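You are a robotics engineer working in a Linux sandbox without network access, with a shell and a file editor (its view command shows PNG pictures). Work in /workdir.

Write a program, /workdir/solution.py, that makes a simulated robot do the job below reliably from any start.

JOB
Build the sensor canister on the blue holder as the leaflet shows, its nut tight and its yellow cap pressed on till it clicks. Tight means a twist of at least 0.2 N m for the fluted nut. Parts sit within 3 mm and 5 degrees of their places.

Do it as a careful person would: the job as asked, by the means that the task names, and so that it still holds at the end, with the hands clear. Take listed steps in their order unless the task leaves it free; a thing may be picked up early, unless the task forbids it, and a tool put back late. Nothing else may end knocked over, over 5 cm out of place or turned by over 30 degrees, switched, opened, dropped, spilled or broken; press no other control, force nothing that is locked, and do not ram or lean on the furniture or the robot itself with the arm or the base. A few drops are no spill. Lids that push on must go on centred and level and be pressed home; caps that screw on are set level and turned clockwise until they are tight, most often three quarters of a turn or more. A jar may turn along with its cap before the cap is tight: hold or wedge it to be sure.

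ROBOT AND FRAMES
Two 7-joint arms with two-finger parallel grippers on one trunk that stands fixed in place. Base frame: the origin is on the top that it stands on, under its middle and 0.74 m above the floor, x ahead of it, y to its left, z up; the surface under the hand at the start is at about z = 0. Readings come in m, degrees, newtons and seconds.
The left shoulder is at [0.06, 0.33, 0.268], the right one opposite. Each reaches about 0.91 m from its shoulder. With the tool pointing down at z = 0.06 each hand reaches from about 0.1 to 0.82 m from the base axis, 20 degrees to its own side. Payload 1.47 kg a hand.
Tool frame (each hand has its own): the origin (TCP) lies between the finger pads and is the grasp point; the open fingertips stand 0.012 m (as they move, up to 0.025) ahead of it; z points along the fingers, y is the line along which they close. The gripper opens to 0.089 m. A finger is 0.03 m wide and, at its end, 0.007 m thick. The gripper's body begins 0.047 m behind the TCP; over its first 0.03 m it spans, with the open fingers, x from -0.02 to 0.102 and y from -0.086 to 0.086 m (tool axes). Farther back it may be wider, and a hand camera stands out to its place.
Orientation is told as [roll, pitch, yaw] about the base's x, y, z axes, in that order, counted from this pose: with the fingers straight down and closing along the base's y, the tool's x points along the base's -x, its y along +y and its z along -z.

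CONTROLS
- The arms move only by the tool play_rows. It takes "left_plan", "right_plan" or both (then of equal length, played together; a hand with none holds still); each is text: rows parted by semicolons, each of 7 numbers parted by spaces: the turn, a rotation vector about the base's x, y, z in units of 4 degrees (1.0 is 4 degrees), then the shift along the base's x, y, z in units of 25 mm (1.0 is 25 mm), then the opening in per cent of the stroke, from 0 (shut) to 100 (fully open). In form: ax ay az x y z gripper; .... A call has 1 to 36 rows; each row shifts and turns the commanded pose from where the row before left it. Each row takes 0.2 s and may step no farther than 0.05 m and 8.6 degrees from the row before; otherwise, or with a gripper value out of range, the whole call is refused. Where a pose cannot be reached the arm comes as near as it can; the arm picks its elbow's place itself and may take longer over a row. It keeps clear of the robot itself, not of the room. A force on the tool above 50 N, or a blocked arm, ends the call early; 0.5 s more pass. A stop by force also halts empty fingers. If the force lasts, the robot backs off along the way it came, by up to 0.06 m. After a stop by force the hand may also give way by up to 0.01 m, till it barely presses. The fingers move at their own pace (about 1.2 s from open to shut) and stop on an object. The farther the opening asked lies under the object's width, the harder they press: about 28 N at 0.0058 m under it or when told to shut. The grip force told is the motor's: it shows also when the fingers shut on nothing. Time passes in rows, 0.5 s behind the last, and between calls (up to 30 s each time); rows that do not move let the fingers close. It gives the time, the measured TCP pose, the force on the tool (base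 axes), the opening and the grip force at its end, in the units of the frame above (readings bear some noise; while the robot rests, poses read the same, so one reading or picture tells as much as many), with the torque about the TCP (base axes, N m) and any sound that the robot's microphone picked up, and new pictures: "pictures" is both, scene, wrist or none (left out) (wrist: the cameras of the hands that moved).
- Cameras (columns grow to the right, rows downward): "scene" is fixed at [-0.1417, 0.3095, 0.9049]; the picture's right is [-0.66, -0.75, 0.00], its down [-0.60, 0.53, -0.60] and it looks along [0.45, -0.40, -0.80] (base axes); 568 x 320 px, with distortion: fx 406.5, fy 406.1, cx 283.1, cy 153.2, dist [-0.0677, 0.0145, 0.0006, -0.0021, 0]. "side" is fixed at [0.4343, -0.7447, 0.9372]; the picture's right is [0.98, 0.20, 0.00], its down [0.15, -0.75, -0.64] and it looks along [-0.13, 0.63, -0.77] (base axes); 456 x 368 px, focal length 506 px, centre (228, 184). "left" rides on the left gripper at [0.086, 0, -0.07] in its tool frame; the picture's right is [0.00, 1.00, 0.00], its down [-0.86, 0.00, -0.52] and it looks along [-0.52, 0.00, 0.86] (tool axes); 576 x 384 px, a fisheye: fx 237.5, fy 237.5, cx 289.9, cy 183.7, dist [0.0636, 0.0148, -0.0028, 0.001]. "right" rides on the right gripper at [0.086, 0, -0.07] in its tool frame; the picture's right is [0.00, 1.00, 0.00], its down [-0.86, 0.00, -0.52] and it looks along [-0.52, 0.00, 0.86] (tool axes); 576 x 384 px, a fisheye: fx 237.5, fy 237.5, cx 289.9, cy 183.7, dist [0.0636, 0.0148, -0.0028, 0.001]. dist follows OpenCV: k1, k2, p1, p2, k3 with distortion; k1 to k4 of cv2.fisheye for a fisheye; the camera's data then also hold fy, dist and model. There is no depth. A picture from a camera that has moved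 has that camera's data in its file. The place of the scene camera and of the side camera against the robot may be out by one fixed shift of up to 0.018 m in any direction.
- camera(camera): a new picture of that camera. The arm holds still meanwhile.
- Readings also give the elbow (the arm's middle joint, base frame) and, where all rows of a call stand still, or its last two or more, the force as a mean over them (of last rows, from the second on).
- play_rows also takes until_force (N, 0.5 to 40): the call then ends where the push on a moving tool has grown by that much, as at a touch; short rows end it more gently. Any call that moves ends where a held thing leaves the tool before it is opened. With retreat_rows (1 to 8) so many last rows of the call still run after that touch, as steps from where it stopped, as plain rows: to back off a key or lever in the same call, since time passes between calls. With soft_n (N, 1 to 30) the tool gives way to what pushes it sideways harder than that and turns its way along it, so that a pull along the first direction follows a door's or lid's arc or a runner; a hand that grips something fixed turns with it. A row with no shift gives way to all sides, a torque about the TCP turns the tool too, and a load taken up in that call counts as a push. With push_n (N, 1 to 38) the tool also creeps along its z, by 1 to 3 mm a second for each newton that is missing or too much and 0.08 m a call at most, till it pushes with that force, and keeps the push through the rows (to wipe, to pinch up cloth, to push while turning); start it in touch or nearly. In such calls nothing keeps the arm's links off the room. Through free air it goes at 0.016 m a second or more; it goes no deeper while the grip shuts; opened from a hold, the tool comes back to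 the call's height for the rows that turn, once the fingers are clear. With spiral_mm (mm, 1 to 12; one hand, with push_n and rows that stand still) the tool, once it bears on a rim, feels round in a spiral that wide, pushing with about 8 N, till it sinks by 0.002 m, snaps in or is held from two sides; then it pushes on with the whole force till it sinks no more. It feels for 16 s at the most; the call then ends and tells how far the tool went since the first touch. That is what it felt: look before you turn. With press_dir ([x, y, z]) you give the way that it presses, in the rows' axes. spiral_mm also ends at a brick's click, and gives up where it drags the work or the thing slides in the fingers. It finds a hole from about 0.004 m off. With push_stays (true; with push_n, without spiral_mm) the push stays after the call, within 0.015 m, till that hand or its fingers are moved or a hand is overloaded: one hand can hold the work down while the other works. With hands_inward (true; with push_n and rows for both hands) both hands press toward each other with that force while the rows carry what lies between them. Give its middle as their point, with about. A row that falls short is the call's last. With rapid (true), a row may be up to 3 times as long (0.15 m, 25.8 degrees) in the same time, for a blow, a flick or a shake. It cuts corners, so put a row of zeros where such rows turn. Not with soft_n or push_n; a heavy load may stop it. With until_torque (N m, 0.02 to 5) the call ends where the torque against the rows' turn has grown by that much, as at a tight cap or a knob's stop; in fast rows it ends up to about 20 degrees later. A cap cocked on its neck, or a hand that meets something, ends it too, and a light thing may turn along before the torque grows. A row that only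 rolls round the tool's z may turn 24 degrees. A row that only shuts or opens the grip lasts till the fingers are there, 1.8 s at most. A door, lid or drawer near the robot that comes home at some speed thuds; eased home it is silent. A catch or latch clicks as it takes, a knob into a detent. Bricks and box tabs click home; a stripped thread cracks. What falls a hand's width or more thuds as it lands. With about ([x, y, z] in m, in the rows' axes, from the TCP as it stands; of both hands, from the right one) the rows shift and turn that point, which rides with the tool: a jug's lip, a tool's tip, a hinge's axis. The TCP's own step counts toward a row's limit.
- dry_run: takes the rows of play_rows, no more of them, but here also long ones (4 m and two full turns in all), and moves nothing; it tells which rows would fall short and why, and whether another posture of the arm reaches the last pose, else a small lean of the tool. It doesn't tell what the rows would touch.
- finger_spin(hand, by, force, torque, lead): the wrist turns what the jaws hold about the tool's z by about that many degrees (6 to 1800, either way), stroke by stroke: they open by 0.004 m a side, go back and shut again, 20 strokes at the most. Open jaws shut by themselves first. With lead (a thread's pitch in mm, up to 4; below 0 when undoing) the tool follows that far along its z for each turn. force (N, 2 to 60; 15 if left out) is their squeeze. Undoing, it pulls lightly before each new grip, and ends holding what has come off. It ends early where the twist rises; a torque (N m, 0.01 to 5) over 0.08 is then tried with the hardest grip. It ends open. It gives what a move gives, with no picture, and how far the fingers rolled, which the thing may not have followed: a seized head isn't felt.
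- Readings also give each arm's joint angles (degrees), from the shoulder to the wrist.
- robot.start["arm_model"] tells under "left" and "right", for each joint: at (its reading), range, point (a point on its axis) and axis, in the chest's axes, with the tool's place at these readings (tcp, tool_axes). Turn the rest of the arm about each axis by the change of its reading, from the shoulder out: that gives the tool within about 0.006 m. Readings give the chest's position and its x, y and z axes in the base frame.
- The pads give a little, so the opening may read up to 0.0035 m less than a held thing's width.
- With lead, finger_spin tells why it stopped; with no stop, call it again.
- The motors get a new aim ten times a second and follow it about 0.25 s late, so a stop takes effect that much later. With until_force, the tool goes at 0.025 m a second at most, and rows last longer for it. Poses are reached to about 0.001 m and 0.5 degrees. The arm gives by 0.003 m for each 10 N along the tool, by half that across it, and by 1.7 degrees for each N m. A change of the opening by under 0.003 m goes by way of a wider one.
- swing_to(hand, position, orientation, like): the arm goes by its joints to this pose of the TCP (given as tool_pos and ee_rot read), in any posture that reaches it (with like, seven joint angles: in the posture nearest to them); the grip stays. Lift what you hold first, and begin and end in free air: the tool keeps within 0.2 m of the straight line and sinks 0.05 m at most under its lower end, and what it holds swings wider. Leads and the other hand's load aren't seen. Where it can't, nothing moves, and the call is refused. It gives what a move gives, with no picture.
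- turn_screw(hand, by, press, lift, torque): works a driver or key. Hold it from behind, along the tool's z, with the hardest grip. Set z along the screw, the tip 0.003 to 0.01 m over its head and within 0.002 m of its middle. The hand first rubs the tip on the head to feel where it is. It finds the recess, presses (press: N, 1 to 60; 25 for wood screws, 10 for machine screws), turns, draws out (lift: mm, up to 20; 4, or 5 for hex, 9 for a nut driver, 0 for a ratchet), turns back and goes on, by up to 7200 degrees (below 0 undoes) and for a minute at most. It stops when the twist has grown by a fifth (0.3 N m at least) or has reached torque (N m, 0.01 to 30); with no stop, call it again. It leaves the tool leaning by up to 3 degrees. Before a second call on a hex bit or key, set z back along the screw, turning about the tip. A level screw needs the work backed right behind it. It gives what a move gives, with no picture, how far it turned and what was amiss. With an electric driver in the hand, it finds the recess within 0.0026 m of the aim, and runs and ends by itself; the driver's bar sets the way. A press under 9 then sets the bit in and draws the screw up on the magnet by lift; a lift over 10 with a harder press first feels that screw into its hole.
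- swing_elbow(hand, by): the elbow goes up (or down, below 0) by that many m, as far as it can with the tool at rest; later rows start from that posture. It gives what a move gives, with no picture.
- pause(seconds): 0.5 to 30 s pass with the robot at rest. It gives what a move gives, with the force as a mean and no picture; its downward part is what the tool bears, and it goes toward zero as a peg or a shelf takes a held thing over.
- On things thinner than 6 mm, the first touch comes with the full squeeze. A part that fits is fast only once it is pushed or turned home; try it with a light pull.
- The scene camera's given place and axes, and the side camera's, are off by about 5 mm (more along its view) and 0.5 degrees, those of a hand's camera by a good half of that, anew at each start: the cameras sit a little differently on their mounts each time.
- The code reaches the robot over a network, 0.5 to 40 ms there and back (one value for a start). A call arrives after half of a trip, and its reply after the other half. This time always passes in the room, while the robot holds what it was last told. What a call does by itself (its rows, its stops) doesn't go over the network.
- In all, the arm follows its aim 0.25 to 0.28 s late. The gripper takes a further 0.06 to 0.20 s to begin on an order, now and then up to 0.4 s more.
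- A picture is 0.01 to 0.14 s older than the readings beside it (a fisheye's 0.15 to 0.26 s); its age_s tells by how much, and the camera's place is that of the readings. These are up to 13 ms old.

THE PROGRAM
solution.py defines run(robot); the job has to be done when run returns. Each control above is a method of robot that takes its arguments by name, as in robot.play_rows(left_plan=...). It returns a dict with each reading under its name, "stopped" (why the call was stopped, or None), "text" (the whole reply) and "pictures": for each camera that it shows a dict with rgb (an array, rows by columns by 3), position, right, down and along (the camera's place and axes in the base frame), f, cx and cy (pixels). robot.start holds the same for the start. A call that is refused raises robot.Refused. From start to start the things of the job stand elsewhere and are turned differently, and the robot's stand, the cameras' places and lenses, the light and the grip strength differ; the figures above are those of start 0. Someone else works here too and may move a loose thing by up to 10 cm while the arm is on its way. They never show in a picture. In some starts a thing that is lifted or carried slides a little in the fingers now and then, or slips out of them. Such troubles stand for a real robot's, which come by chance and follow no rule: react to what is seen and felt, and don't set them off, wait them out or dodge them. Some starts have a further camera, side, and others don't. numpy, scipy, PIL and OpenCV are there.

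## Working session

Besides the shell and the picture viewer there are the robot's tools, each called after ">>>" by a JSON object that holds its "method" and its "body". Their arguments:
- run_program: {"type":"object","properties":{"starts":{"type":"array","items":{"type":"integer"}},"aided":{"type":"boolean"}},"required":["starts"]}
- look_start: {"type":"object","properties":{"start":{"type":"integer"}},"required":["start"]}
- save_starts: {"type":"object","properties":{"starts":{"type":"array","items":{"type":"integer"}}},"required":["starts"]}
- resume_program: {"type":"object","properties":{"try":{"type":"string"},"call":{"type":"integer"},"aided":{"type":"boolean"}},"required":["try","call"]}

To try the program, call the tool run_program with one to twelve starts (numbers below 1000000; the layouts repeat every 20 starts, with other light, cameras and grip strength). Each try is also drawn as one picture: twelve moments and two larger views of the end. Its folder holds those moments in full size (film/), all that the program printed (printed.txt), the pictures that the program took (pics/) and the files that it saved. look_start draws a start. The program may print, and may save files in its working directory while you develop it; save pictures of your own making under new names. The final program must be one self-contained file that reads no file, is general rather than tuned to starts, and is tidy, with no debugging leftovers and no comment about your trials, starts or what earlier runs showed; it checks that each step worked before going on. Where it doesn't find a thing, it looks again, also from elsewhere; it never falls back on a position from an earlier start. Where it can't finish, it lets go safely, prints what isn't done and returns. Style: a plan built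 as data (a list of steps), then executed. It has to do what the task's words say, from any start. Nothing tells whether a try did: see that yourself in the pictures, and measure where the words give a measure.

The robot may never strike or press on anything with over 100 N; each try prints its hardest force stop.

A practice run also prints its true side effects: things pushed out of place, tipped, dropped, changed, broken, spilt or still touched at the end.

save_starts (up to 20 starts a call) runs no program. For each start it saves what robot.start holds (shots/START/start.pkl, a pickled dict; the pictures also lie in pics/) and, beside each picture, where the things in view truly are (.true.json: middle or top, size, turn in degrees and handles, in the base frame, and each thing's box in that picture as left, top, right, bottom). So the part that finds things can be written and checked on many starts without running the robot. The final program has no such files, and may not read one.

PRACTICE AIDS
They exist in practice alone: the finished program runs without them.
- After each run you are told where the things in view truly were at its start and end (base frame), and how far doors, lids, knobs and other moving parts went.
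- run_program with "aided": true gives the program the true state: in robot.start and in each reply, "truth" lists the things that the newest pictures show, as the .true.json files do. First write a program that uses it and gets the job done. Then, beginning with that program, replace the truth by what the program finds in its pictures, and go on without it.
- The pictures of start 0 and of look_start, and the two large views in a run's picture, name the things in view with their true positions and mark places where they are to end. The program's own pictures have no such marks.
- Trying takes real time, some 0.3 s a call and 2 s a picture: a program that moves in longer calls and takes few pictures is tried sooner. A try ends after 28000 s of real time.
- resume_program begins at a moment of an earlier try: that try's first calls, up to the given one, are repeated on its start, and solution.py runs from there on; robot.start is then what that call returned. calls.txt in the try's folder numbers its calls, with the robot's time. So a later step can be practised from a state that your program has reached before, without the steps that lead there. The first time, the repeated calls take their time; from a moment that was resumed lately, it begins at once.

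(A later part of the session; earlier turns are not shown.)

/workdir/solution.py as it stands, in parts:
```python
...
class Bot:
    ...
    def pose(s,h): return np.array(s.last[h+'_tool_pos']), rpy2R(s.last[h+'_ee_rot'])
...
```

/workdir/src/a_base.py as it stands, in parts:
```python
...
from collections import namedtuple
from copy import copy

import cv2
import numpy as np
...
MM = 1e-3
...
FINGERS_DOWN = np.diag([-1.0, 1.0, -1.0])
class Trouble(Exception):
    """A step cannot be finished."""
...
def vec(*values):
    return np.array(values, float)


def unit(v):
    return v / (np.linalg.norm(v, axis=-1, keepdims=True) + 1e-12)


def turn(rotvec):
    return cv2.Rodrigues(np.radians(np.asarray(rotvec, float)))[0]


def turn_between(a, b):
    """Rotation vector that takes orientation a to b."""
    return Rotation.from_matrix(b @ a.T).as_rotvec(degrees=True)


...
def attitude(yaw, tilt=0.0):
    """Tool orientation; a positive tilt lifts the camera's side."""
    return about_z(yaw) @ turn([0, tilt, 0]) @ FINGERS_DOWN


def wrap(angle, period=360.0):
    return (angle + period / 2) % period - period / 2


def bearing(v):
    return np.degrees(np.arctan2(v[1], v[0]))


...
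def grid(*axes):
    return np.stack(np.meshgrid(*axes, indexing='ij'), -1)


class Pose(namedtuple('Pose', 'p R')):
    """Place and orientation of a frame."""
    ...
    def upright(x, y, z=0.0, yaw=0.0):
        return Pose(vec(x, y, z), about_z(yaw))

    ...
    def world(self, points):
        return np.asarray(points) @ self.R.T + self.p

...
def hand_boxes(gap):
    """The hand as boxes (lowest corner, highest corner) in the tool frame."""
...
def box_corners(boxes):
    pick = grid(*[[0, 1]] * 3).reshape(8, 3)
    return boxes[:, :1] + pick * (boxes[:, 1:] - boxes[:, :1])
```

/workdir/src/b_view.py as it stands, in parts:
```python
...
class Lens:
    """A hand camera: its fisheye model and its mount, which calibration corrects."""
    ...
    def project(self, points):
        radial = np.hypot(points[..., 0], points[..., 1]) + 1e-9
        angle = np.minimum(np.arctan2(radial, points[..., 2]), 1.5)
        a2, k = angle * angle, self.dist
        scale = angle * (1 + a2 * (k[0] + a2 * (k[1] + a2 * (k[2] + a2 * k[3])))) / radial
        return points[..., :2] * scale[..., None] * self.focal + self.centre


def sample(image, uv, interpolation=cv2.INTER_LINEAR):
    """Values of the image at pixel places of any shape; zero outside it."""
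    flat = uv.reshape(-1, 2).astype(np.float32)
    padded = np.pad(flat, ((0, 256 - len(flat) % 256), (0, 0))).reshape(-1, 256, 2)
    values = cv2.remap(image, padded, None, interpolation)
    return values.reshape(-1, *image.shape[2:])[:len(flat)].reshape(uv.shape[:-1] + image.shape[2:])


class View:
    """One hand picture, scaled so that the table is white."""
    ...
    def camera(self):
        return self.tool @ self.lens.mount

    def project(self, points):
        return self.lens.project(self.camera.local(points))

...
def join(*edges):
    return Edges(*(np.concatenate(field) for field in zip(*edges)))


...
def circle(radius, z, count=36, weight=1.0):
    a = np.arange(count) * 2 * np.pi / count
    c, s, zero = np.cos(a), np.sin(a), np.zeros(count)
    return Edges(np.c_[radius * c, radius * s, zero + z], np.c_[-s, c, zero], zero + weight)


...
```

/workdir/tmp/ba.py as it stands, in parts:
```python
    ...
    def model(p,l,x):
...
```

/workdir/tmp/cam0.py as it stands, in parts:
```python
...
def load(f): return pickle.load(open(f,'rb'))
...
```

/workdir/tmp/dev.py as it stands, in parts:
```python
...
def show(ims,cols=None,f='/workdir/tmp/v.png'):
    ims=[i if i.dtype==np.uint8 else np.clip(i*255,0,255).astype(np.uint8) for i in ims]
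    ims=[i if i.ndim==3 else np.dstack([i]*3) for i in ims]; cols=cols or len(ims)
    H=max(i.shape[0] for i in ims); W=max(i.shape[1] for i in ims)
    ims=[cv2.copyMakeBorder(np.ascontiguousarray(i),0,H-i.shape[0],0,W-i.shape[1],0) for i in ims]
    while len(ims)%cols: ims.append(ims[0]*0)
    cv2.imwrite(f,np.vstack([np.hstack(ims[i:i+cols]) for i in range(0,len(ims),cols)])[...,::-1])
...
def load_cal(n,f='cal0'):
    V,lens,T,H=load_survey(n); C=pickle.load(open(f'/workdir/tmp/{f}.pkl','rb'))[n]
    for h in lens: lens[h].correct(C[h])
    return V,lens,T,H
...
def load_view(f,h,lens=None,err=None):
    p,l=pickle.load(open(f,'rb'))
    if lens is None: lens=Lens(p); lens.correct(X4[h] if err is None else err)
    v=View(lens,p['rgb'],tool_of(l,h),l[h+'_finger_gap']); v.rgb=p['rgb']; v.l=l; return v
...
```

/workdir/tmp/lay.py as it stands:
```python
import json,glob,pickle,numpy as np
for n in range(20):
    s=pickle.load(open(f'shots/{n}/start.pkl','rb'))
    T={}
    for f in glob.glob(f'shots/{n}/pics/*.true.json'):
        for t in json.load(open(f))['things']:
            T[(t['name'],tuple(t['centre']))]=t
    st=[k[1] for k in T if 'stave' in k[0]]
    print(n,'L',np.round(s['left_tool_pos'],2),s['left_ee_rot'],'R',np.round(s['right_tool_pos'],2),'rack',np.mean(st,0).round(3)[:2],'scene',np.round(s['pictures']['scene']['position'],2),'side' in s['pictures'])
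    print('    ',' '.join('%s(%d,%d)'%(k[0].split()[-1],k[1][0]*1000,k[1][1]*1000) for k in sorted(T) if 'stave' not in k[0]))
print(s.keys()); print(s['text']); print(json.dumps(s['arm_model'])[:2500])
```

```bash
cd /workdir; python tmp/lay.py | head -40; cat tmp/mont.py; python tmp/mont.py runs/008_start4 3 pre3 over3 after3 after5 rackA top
```

```text
0 L [0.46 0.03 0.34] [0.0, 0.0, 0.0] R [ 0.27 -0.67  0.25] rack [ 0.422 -0.255] scene [-0.14  0.31  0.9 ] True
     disc(373,219) disc(440,-97) foot(249,117) lid(275,-156) nut(295,27) board(469,-36) cap(220,-243) spacer(302,-57) battery(353,287) cap(307,-703)
1 L [0.39 0.06 0.34] [-0.1, -0.1, -0.1] R [ 0.45 -0.33  0.28] rack [ 0.422 -0.205] scene [0.18 0.58 0.69] True
     disc(414,51) disc(418,145) foot(223,166) lid(288,-308) nut(208,-330) board(273,-30) cap(232,-217) spacer(249,41) battery(307,169) ball(350,-439)
2 L [ 0.39 -0.05  0.33] [0.0, 0.0, 0.0] R [ 0.36 -0.53  0.34] rack [ 0.372 -0.305] scene [-0.02 -0.76  0.83] True
     disc(291,215) disc(364,76) foot(209,-30) lid(229,-415) nut(209,-225) leaflet(574,-95) board(372,-73) cap(427,-161) spacer(183,127) battery(532,192)
3 L [0.5  0.01 0.3 ] [0.0, 0.0, 0.0] R [ 0.44 -0.46  0.26] rack [ 0.422 -0.255] scene [0.4  0.57 0.78] True
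     disc(279,150) disc(417,0) foot(415,118) lid(272,-394) nut(85,-220) board(181,33) cap(192,-207) spacer(419,-114) battery(349,324) ball(503,-421)
4 L [0.45 0.22 0.25] [0.0, 0.0, 0.0] R [ 0.42 -0.2   0.3 ] rack [ 0.422 -0.255] scene [-0.08 -0.37  0.8 ] True
     disc(94,117) disc(367,68) foot(384,285) lid(436,-50) nut(342,-158) leaflet(619,-111) board(220,21) cap(324,-342) spacer(357,134) battery(260,-77)
5 L [ 0.39 -0.06  0.33] [0.0, 0.0, 0.0] R [ 0.45 -0.48  0.32] rack [ 0.62  -0.306] scene [ 0.37 -1.35  0.87] True
     disc(192,-15) disc(285,-325) foot(110,-201) lid(493,-585) nut(405,-297) leaflet(626,-10) board(275,-42) cap(506,-206) spacer(247,104) battery(484,-315)
6 L [0.4  0.23 0.31] [0.0, 0.0, -0.1] R [ 0.43 -0.16  0.3 ] rack [ 0.422 -0.205] scene [ 0.33 -0.68  0.7 ] True
     disc(292,135) disc(437,3) foot(206,297) lid(147,1) nut(229,-82) leaflet(599,-57) board(254,47) cap(461,-317) spacer(395,97) battery(445,-67)
7 L [ 0.46 -0.02  0.29] [0.0, 0.0, 0.0] R [ 0.41 -0.48  0.34] rack [ 0.62  -0.306] scene [ 0.72 -1.14  0.77] True
     disc(292,-118) disc(364,-296) foot(460,-134) lid(468,-479) nut(483,-319) leaflet(636,-45) board(118,-16) cap(586,-458) spacer(362,-90) battery(228,-53)
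8 L [0.39 0.05 0.3 ] [0.0, 0.0, 0.0] R [ 0.38 -0.39  0.29] rack [ 0.422 -0.255] scene [-0.13  0.25  0.83] True
     disc(177,161) disc(432,-67) foot(205,-61) lid(592,-306) nut(309,66) board(380,66) cap(213,-178) spacer(441,20) battery(325,201) ball(351,-496)
9 L [ 0.46 -0.03  0.31] [0.0, 0.0, 0.0] R [ 0.47 -0.46  0.29] rack [ 0.372 -0.305] scene [-0.2   0.27  0.75] True
     disc(120,-96) disc(365,-108) foot(162,47) lid(228,-260) nut(195,-152) leaflet(586,-100) board(223,-85) cap(452,-213) spacer(392,10) battery(301,62)
10 L [0.45 0.12 0.26] [0.0, 0.0, 0.0] R [ 0.37 -0.27  0.3 ] rack [ 0.372 -0.255] scene [ 0.38 -0.71  0.58] True
     disc(201,26) disc(313,231) foot(318,115) lid(152,118) nut(407,-48) leaflet(578,-60) board(267,299) cap(248,-302) spacer(150,-165) battery(401,273)
11 L [ 0.46 -0.03  0.3 ] [0.0, 0.0, 0.0] R [ 0.4  -0.5   0.32] rack [ 0.62  -0.306] scene [ 0.68 -0.75  0.74] True
     disc(97,-169) disc(209,-119) foot(328,-197) lid(452,-462) nut(487,-566) leaflet(546,30) board(413,-91) cap(457,-351) spacer(425,-309) battery(349,-117)
12 L [ 0.46 -0.01  0.31] [0.0, 0.0, 0.0] R [ 0.46 -0.44  0.33] rack [ 0.62  -0.306] scene [ 0.68 -0.82  0.66] True
     disc(207,-89) disc(439,-337) foot(363,-120) lid(536,-487) nut(521,-354) leaflet(596,5) board(302,-265) cap(409,-397) spacer(271,46) battery(518,-136)
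13 L [ 0.46 -0.    0.32] [0.0, 0.0, 0.0] R [ 0.32 -0.49  0.26] rack [ 0.322 -0.305] scene [-0.05  0.29  0.86] True
     disc(207,231) disc(409,162) foot(253,77) lid(152,-149) nut(217,-322) board(388,-126) cap(195,-388) spacer(407,-268) battery(176,-55) ball(287,-557)
14 L [0.51 0.09 0.28] [0.0, 0.0, 0.0] R [ 0.42 -0.36  0.3 ] rack [ 0.372 -0.305] scene [ 0.2  -0.71  0.72] True
     disc(316,144) disc(423,-125) foot(221,202) lid(223,-128) nut(223,-391) leaflet(586,-100) board(137,10) cap(145,-248) spacer(375,-55) battery(412,20)
15 L [0.46 0.03 0.34] [0.0, -0.1, 0.0] R [ 0.45 -0.45  0.28] rack [ 0.422 -0.305] scene [-0.07  0.3   0.87] True
     disc(183,192) disc(420,5) foot(167,-62) lid(183,-183) nut(260,-314) board(327,-200) cap(518,-394) spacer(286,50) battery(442,-104) ball(342,-563)
16 L [ 0.46 -0.03  0.29] [0.0, 0.0, 0.0] R [ 0.4  -0.5   0.26] rack [ 0.62  -0.306] scene [-0.14  0.04  0.68] True
     disc(307,-1) disc(379,43) foot(509,-176) lid(253,-130) nut(295,-435) leaflet(626,-10) board(428,-110) cap(468,-378) spacer(301,-72) battery(312,-283)
17 L [0.38 0.08 0.34] [0.0, 0.0, 0.0] R [ 0.42 -0.27  0.31] rack [ 0.422 -0.255] scene [0.04 0.68 0.66] True
     disc(266,209) disc(275,-11) foot(174,247) lid(242,-228) nut(209,-55) board(406,100) cap(533,-381) spacer(419,21) battery(435,-106) ball(307,-410)
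18 L [ 0.46 -0.    0.32] [0.0, 0.0, 0.0] R [ 0.4  -0.4   0.31] rack [ 0.549 -0.235] scene [-0.2   0.34  1.15] True
     disc(70,-215) disc(303,3) foot(149,114) lid(375,-464) nut(318,-238) leaflet(560,-2) board(191,-99) cap(276,-153) spacer(279,76) battery(241,-204)
19 L [ 0.39 -0.05  0.31] [0.0, 0.0, 0.0] R [ 0.39 -0.46  0.34] rack [ 0.372 -0.255] scene [ 0.3  -1.11  0.83] True
     disc(252,175) disc(409,142) foot(223,57) lid(467,-385) nut(184,-242) leaflet(573,-39) board(409,-39) cap(210,-71) spacer(252,-142) battery(326,39)
import pickle, numpy as np, cv2, sys
d=sys.argv[1]; cols=int(sys.argv[2]); names=sys.argv[3:]
ims=[]
for n in names:
    im=pickle.load(open(f'{d}/{n}.pkl','rb'))[0]['rgb'].copy(); cv2.putText(im,n,(5,15),0,0.5,(255,255,0),1); ims.append(im)
while len(ims)%cols: ims.append(ims[0]*0)
M=np.vstack([np.hstack(ims[i:i+cols]) for i in range(0,len(ims),cols)])
cv2.imwrite('tmp/v.png',M[...,::-1])
```

View /workdir/tmp/v.png

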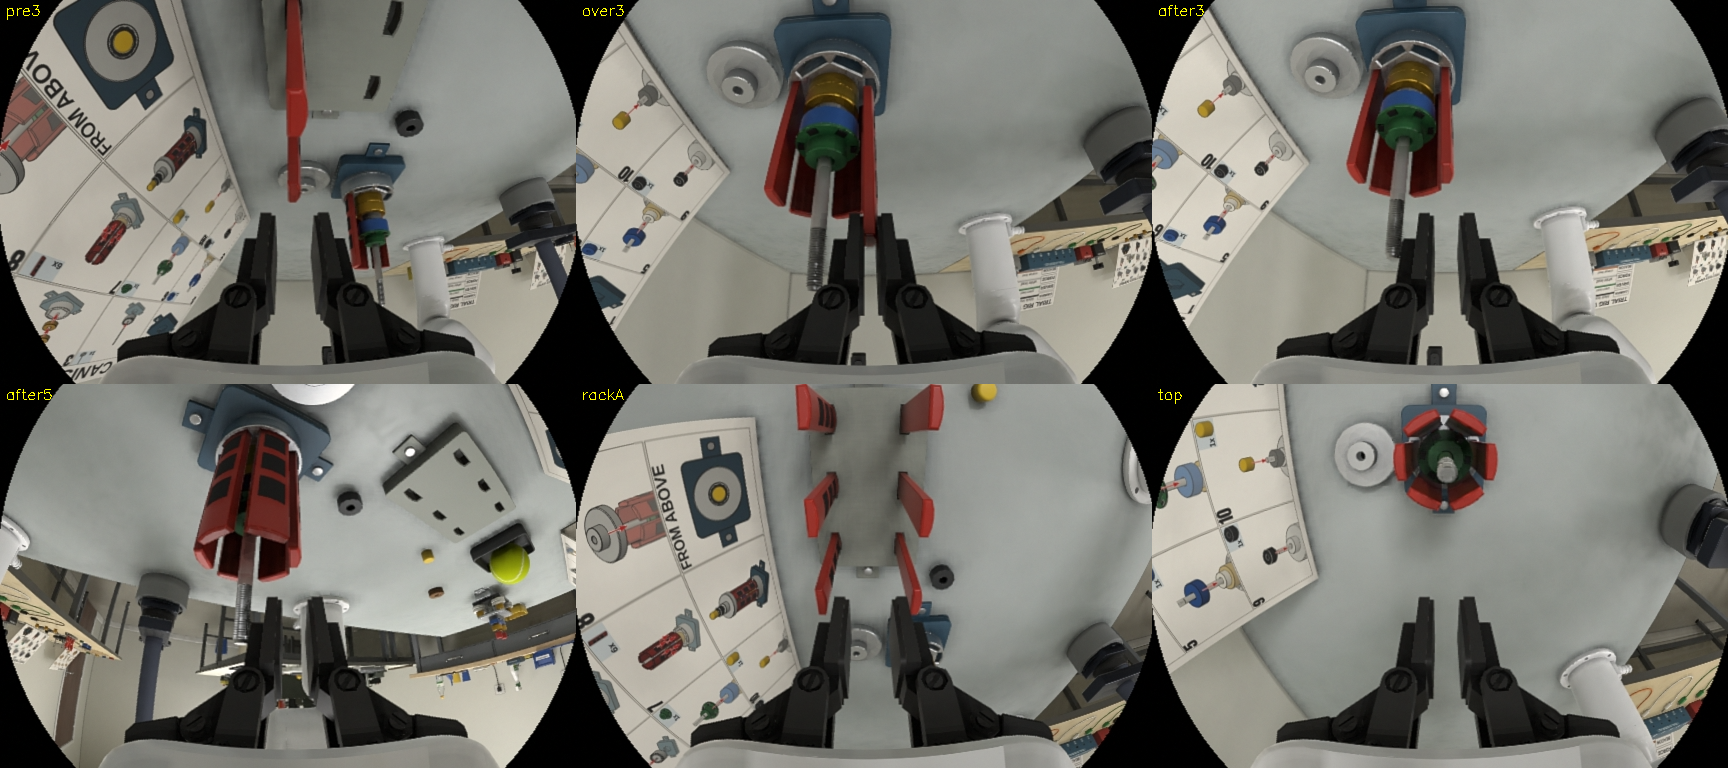

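```bash
cd /workdir; cat > src/e_arm.py <<'EOF'


# ---------------------------------------------------------------- the arms

STROKE = 0.089
MAX_ROWS = 36


class Chain:
    """An arm's kinematics."""

    LINK_RADII = vec(0.075, 0.075, 0.075, 0.06, 0.055, 0.045, 0.075)

    def __init__(self, model, chest):
        self.at, self.limits = np.array(model['at']), np.array(model['range'])
        self.points, self.axes = chest.world(model['point']), unit(np.array(model['axis'])) @ chest.R.T
        self.tool = chest @ Pose(vec(*model['tcp']), Rotation.from_matrix(np.transpose(model['tool_axes'])).as_matrix())
        self.shoulder = self.points[0]

    def forward(self, joints):
        """The tool's pose, a point on each joint's axis, and those axes."""
        frame, points, axes = Pose.upright(0, 0), [], []
        for point, axis, angle in zip(self.points, self.axes, joints - self.at):
            points.append(frame.world(point))
            axes.append(frame.R @ axis)
            rotation = turn(axis * angle)
            frame = frame @ Pose(point - rotation @ point, rotation)
        return frame @ self.tool, np.array(points), np.array(axes)

    def solve(self, pose):
        """Joint angles for the pose with the elbow straight up, or None."""
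        joints, free = vec(bearing(pose.p - self.shoulder) * self.axes[0, 2], 0, 0, 110, 0, 70, 0), [0, 1, 3, 4, 5, 6]
        for _ in range(40):
            tool, points, axes = self.forward(joints)
            miss = np.r_[pose.p - tool.p, 0.3 * np.radians(turn_between(tool.R, pose.R))]
            if np.linalg.norm(miss) < 1e-4:
                joints[6] = wrap(joints[6])
                inside = (joints > self.limits[:, 0] + 4) & (joints < self.limits[:, 1] - 4)
                return joints if inside.all() and joints[3] > 25 and abs(joints[4]) < 110 else None
            jacobian = np.vstack([np.cross(axes, tool.p - points).T, 0.3 * axes.T])[:, free]
            step = np.degrees(jacobian.T @ np.linalg.solve(jacobian @ jacobian.T + 1e-4 * np.eye(6), miss))
            joints[free] += step * min(1, 25 / np.abs(step[:5]).max())
        return None

    def links(self, joints):
        """The tool's pose, and balls (x, y, z, radius) that cover the arm from its shoulder to its palm."""
        tool, points, _ = self.forward(joints)
        knots = np.c_[np.vstack([points[[0, 2, 3, 4, 6]], tool.world([[0, 0, -0.16], [0.02, 0, -0.08]])]), self.LINK_RADII]
        return tool, np.vstack([np.linspace(a, b, n, endpoint=False)
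                                for a, b, n in zip(knots, knots[1:], (5, 1, 8, 3, 2, 1))] + [knots[-1]])


class Arm:
    """One arm with its gripper and camera; readings is shared by both arms."""

    def __init__(self, robot, readings, name):
        self.robot, self.readings, self.name = robot, readings, name
        chest = Pose(vec(*readings['chest position']), np.transpose(readings['chest axes']))
        self.chain = Chain(readings['arm_model'][name], chest)
        self.lens = Lens(readings['pictures'][name])
        self.aim, self.opening, self.load = self.tool, STROKE, None

    def read(self, name):
        return np.array(self.readings[f'{self.name}_{name}'])

    @property
    def tool(self):
        return Pose(self.read('tool_pos'), Rotation.from_euler('xyz', self.read('ee_rot'), degrees=True).as_matrix() @ FINGERS_DOWN)

    @property
    def gap(self):
        return float(self.read('finger_gap'))

    @property
    def joints(self):
        return self.read('joint angles')

    def call(self, control, goal, **arguments):
        """Runs a control that is to end at goal. Returns whether the hand got there."""
        reply = control(**arguments)
        self.readings.update(reply)
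        tool = self.tool
        arrived = (not reply['stopped'] and np.linalg.norm(tool.p - goal.p) < 0.006
                   and np.linalg.norm(turn_between(tool.R, goal.R)) < 3)
        self.aim = goal if arrived else tool
        if self.load and self.gap < self.load.kind.width - 0.004:
            lost, self.load = self.load, None
            raise Trouble(f'the {lost.kind.name} slipped out of the fingers')
        return arrived

    def play(self, poses, **options):
        """Plays one row to each pose. Returns whether the hand got to the last."""
        for first in range(0, len(poses), MAX_ROWS):
            batch = poses[first:first + MAX_ROWS]
            rows = [[*turn_between(a.R, b.R) / 4, *(b.p - a.p) / 0.025, 100 * min(self.opening / STROKE, 1)]
                    for a, b in zip([self.aim] + batch, batch)]
            plan = ';'.join(' '.join(f'{value:.5f}' for value in row) for row in rows)
            if not self.call(self.robot.play_rows, batch[-1], **{f'{self.name}_plan': plan}, **options):
                return False
        return True

    def way_to(self, goal, step, start=None, eased=False):
        """Poses along the straight way to goal, at most step and 8 degrees apart."""
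        start = start or self.aim
        shift, rotation = goal.p - start.p, turn_between(start.R, goal.R)
        count = max(np.linalg.norm(shift) / step, np.linalg.norm(rotation) / 8) * (1.6 if eased else 1)
        shares = np.linspace(0, 1, int(count) + 2)[1:]
        return [Pose(start.p + s * shift, turn(s * rotation) @ start.R)
                for s in ((1 - np.cos(np.pi * shares)) / 2 if eased else shares)]

    def move(self, goal, step=0.04):
        """Moves straight through free air."""
        if not self.play(self.way_to(goal, step, eased=True)):
            raise Trouble(f'the {self.name} arm was stopped on its way')

    def feel(self, *legs, force=4.0):
        """Moves along legs (pose, step per row) until a touch. Returns whether there was one."""
        poses = []
        for goal, step in legs:
            poses += self.way_to(goal, step, poses[-1] if poses else None)
        return not self.play(poses, until_force=force)

    def swing(self, goal, joints):
        angles = Rotation.from_matrix(goal.R @ FINGERS_DOWN).as_euler('xyz', degrees=True)
        if not self.call(self.robot.swing_to, goal, hand=self.name, position=goal.p.tolist(),
                         orientation=angles.tolist(), like=joints.tolist()):
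            raise Trouble(f'the {self.name} arm was stopped on its way')

    def set_fingers(self, opening):
        self.opening = opening
        self.play([self.aim])

    def release(self, room=0.010):
        self.load = None
        self.set_fingers(self.gap + room)

    def look(self):
        """A picture of the hand's camera, taken once the arm has come to rest."""
        self.play([self.aim], pictures='wrist')
        return View(self.lens, self.readings['pictures'][self.name]['rgb'], self.tool, self.gap)
EOF
cat > src/f_space.py <<'EOF'


# ---------------------------------------------------------------- free space

MAP_LOW, MAP_STEP, MAP_SHAPE = vec(-0.3, -0.95), 0.002, (640, 880)
BALL = unit(np.array([p for p in grid(*[[-1.0, 0, 1]] * 3).reshape(-1, 3) if p.any()]))


def map_cells(points):
    return np.round((points[:, :2] - MAP_LOW) / MAP_STEP).astype(np.int32)


def block(low, high):
    return box_corners(np.array([[low, high]], float))[0]


def column(x, y, radius, top):
    return circle(radius, top, 24).points + (x, y, 0)


def height_map(blocks):
    """The heights of convex blocks, each given by points on it."""
    heights = np.zeros(MAP_SHAPE, np.float32)
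    for points in sorted(blocks, key=lambda b: b[:, 2].max()):
        cv2.fillConvexPoly(heights, cv2.convexHull(map_cells(points)[:, ::-1].copy()), points[:, 2].max())
    return heights


@lru_cache(32)
def hand_skin(gap_mm, spacing):
    """Points on the hand's surface, in the tool frame."""
    faces = []
    for low, high in hand_boxes(gap_mm * MM):
        points = grid(*(np.linspace(a, b, int((b - a) / spacing) + 2) for a, b in zip(low, high)))
        outer = np.ones(points.shape[:3], bool)
        outer[1:-1, 1:-1, 1:-1] = False
        faces.append(points[outer])
    return np.vstack(faces)


class Space:
    """What stands in the room, as a map of heights: straight above a free pose all is free."""

    def __init__(self, heights):
        self.heights, self.grown = heights, {}

    def clears(self, points, margin):
        if margin not in self.grown:
            size = 2 * round(margin / MAP_STEP) + 1
            self.grown[margin] = cv2.dilate(self.heights + np.float32(margin) * (self.heights > 0),
                                            cv2.getStructuringElement(cv2.MORPH_ELLIPSE, (size, size)))
        cells = map_cells(points).clip(0, np.subtract(MAP_SHAPE, 1))
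        return bool((points[:, 2] > self.grown[margin][tuple(cells.T)]).all())

    def clears_hand(self, tool, gap, margin):
        return self.clears(tool.world(hand_skin(round(gap / MM), 0.005 + margin / 2)), margin)

    def clears_links(self, balls, other_balls):
        """Whether an arm keeps off the room and off the other arm."""
        gaps = np.linalg.norm(balls[:, None, :3] - other_balls[:, :3], axis=-1) - balls[:, 3:] - other_balls[:, 3]
        outer = balls[4:-2]
        return gaps.min() > 0 and self.clears((outer[:, None, :3] + outer[:, None, 3:] * BALL).reshape(-1, 3), 0.012)
EOF
python - <<'EOF'
import re
p='/workdir/src/a_base.py'; s=open(p).read()
s=s.replace("from copy import copy\n","from copy import copy\nfrom functools import lru_cache\n")
open(p,'w').write(s)
EOF
cat > tmp/pole_exp.py <<'EOF'
def run(robot):
    R=dict(robot.start); A={h:Arm(robot,R,h) for h in ('left','right')}
    L,Rr=A['left'],A['right']
    def sw(a,p):
        q=a.chain.solve(p); print('ik',a.name,p.p,q)
        try: a.swing(p,q); print('   got',a.joints, a.read('force'))
        except Exception as e: print('   ',repr(e))
    sw(Rr,Pose(vec(0.19,-0.6,0.3),attitude(115)))
    sw(L,Pose(vec(0.2,0.0,0.25),attitude(-60)))
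    def dry(a,goal):
        rv=turn_between(a.aim.R,goal.R); d=goal.p-a.aim.p
        plan=';'.join([' '.join('%.4f'%v for v in [*rv/40,*d/0.25,50])]*10)
        print('dry',a.name,goal.p,robot.dry_run(**{a.name+'_plan':plan})['text'][:420])
    dry(L,Pose(vec(-0.02,0,0.25),attitude(-60)))
    dry(L,Pose(vec(0.07,-0.215,0.03),attitude(-60)))
    sw(L,Pose(vec(0.11,-0.17,0.25),attitude(-30)))
    Rr.swing(Pose(vec(0.25,-0.55,0.3),attitude(-50,0)),Rr.chain.solve(Pose(vec(0.25,-0.55,0.3),attitude(-50,0))))
    robot.camera(camera='scene'); robot.camera(camera='side')
    dry(L,Pose(vec(0.07,-0.215,0.03),attitude(0)))
    dry(L,Pose(vec(0.07,-0.215,0.03),attitude(-90,20)))
    dry(L,Pose(vec(0.07,-0.215,0.03),attitude(0,-20)))
    dry(L,Pose(vec(0.0,-0.15,0.1),attitude(0)))
    print(L.play([L.aim]), R['text'])
EOF
cat src/*.py tmp/pole_exp.py > solution.py; python -c "import ast;ast.parse(open('solution.py').read())"
```

```text
(no output)
```

>>> {"method": "run_program", "body": {"starts": [0], "aided": true}}

```text
start 0: the program crashed; ended at 3 s after 4 calls; force stops 0; side effects: none; picture: runs/014_start0/film.png
truly, at the start (base frame, m): canister foot middle [0.249, 0.117, 0.079], turned -76.0 degrees; ballast disc middle [0.44, -0.097, 0.006], turned -13.0 degrees; ballast disc middle [0.373, 0.219, 0.006], turned 161.0 degrees; nylon spacer middle [0.302, -0.057, 0.005], turned 74.0 degrees; ring battery middle [0.353, 0.287, 0.007], turned 125.0 degrees; logger board middle [0.469, -0.036, 0.006], turned 18.0 degrees; force stave middle [0.392, -0.2, 0.054], turned -90.0 degrees; force stave middle [0.392, -0.255, 0.054], turned -90.0 degrees; force stave middle [0.392, -0.31, 0.054], turned -90.0 degrees; force stave middle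 [0.452, -0.2, 0.054], turned -90.0 degrees; force stave middle [0.452, -0.255, 0.054], turned -90.0 degrees; force stave middle [0.452, -0.31, 0.054], turned -90.0 degrees; canister lid middle [0.275, -0.156, 0.012], turned 41.0 degrees; fluted nut middle [0.295, 0.027, 0.008], turned 121.0 degrees; marker cap middle [0.22, -0.243, 0.008], turned -171.0 degrees; thread cap middle [0.307, -0.703, 0.112], turned -90.0 degrees
truly, at the end (base frame, m): canister foot middle [0.249, 0.117, 0.079], turned -76.0 degrees; ballast disc middle [0.44, -0.097, 0.006], turned -13.0 degrees; ballast disc middle [0.373, 0.219, 0.006], turned 161.0 degrees; nylon spacer middle [0.302, -0.057, 0.005], turned 74.0 degrees; ring battery middle [0.353, 0.287, 0.007], turned 125.0 degrees; logger board middle [0.469, -0.036, 0.006], turned 18.0 degrees; force stave middle [0.392, -0.2, 0.054], turned -90.0 degrees; force stave middle [0.392, -0.255, 0.054], turned -90.0 degrees; force stave middle [0.392, -0.31, 0.054], turned -90.0 degrees; force stave middle [0.452, -0.2, 0.054], turned -90.0 degrees; force stave middle [0.452, -0.255, 0.054], turned -90.0 degrees; force stave middle [0.452, -0.31, 0.054], turned -90.0 degrees; canister lid middle [0.275, -0.156, 0.012], turned 41.0 degrees; fluted nut middle [0.295, 0.027, 0.008], turned 121.0 degrees; marker cap middle [0.22, -0.243, 0.008], turned -171.0 degrees; thread cap middle [0.307, -0.703, 0.112], turned -90.0 degrees
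ik right [ 0.19 -0.6   0.3 ] [-6.43111441e+01 -3.54946151e+01  0.00000000e+00  1.36664259e+02
  5.35389307e-03  7.88231969e+01  6.87222879e-01]
   got [-62.1 -35.5  -1.7 136.6  -0.9  78.8   1.4] [ 0.2 -0.1 -0.2]
ik left [0.2  0.   0.25] None
    AttributeError("'NoneType' object has no attribute 'tolist'")
dry left [-0.02  0.    0.25] left hand would fall short: row 10 (row 10: the arm would meet the robot's body; short by 0.047 m and 6.0 degrees; no clear posture reaches the last pose from here)
dry left [ 0.07  -0.215  0.03 ] left hand would fall short: row 8, 9, 10 (row 8: the arm would meet the other arm; short by 0.005 m and 1.0 degrees; no clear posture reaches the last pose from here; it does with the tool turned by [-13.0, -7.0, 0.0] degrees about the base axes)
ik left [ 0.11 -0.17  0.25] [ 8.42997263e+01  5.47533792e+00  0.00000000e+00  1.06782314e+02
 -1.07576864e-03  6.77311637e+01 -1.25699776e+02]
    Refused('it found no way there; nothing moved')
Traceback (most recent call last):
  File "solution.py", line 842, in run
    Rr.swing(Pose(vec(0.25,-0.55,0.3),attitude(-50,0)),Rr.chain.solve(Pose(vec(0.25,-0.55,0.3),attitude(-50,0))))
    ~~~~~~~~^^^^^^^^^^^^^^^^^^^^^^^^^^^^^^^^^^^^^^^^^^^^^^^^^^^^^^^^^^^^^^^^^^^^^^^^^^^^^^^^^^^^^^^^^^^^^^^^^^^^^
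  File "solution.py", line 749, in swing
    orientation=angles.tolist(), like=joints.tolist()):
                                      ^^^^^^^^^^^^^
AttributeError: 'NoneType' object has no attribute 'tolist'
```

```bash
cd /workdir; cat > tmp/t.py <<'EOF'
exec(open('/workdir/tmp/dev.py').read())
ims=[]
for f,h,c,zs in (('runs/008_start4/after5.pkl','right',(0.422,-0.255),(0.003,0.02)),('runs/005_start4','',None,None))[:1]:
    v=load_view(f,h)
    for z in zs:
        P=grid(np.arange(-0.08,0.08,0.0005)+c[0],np.arange(-0.13,0.13,0.0005)+c[1],[z])[:,:,0]
        im=sample(v.rgb,v.project(P)).copy()
        for k in range(0,520,40): im[::4,k+20 if k+20<520 else 0]=(255,0,0)
        for k in range(0,320,40): im[k,::4]=(255,0,0)
        ims.append(im)
V,lens,T,H=load_cal(4,'cal1')
for z,vs in ((0.003,['RN0','LN0']),):
    for k in vs:
        v=V[k]
        P=grid(np.arange(-0.08,0.08,0.0005)+H.p[0],np.arange(-0.13,0.13,0.0005)+H.p[1],[z])[:,:,0]
        im=sample(v.rgb,v.project(P)).copy()
        for k in range(0,520,40): im[::4,k+20 if k+20<520 else 0]=(255,0,0)
        for k in range(0,320,40): im[k,::4]=(255,0,0)
        ims.append(im)
show(ims,2)
EOF
python tmp/t.py
```

```text
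(no output)
```

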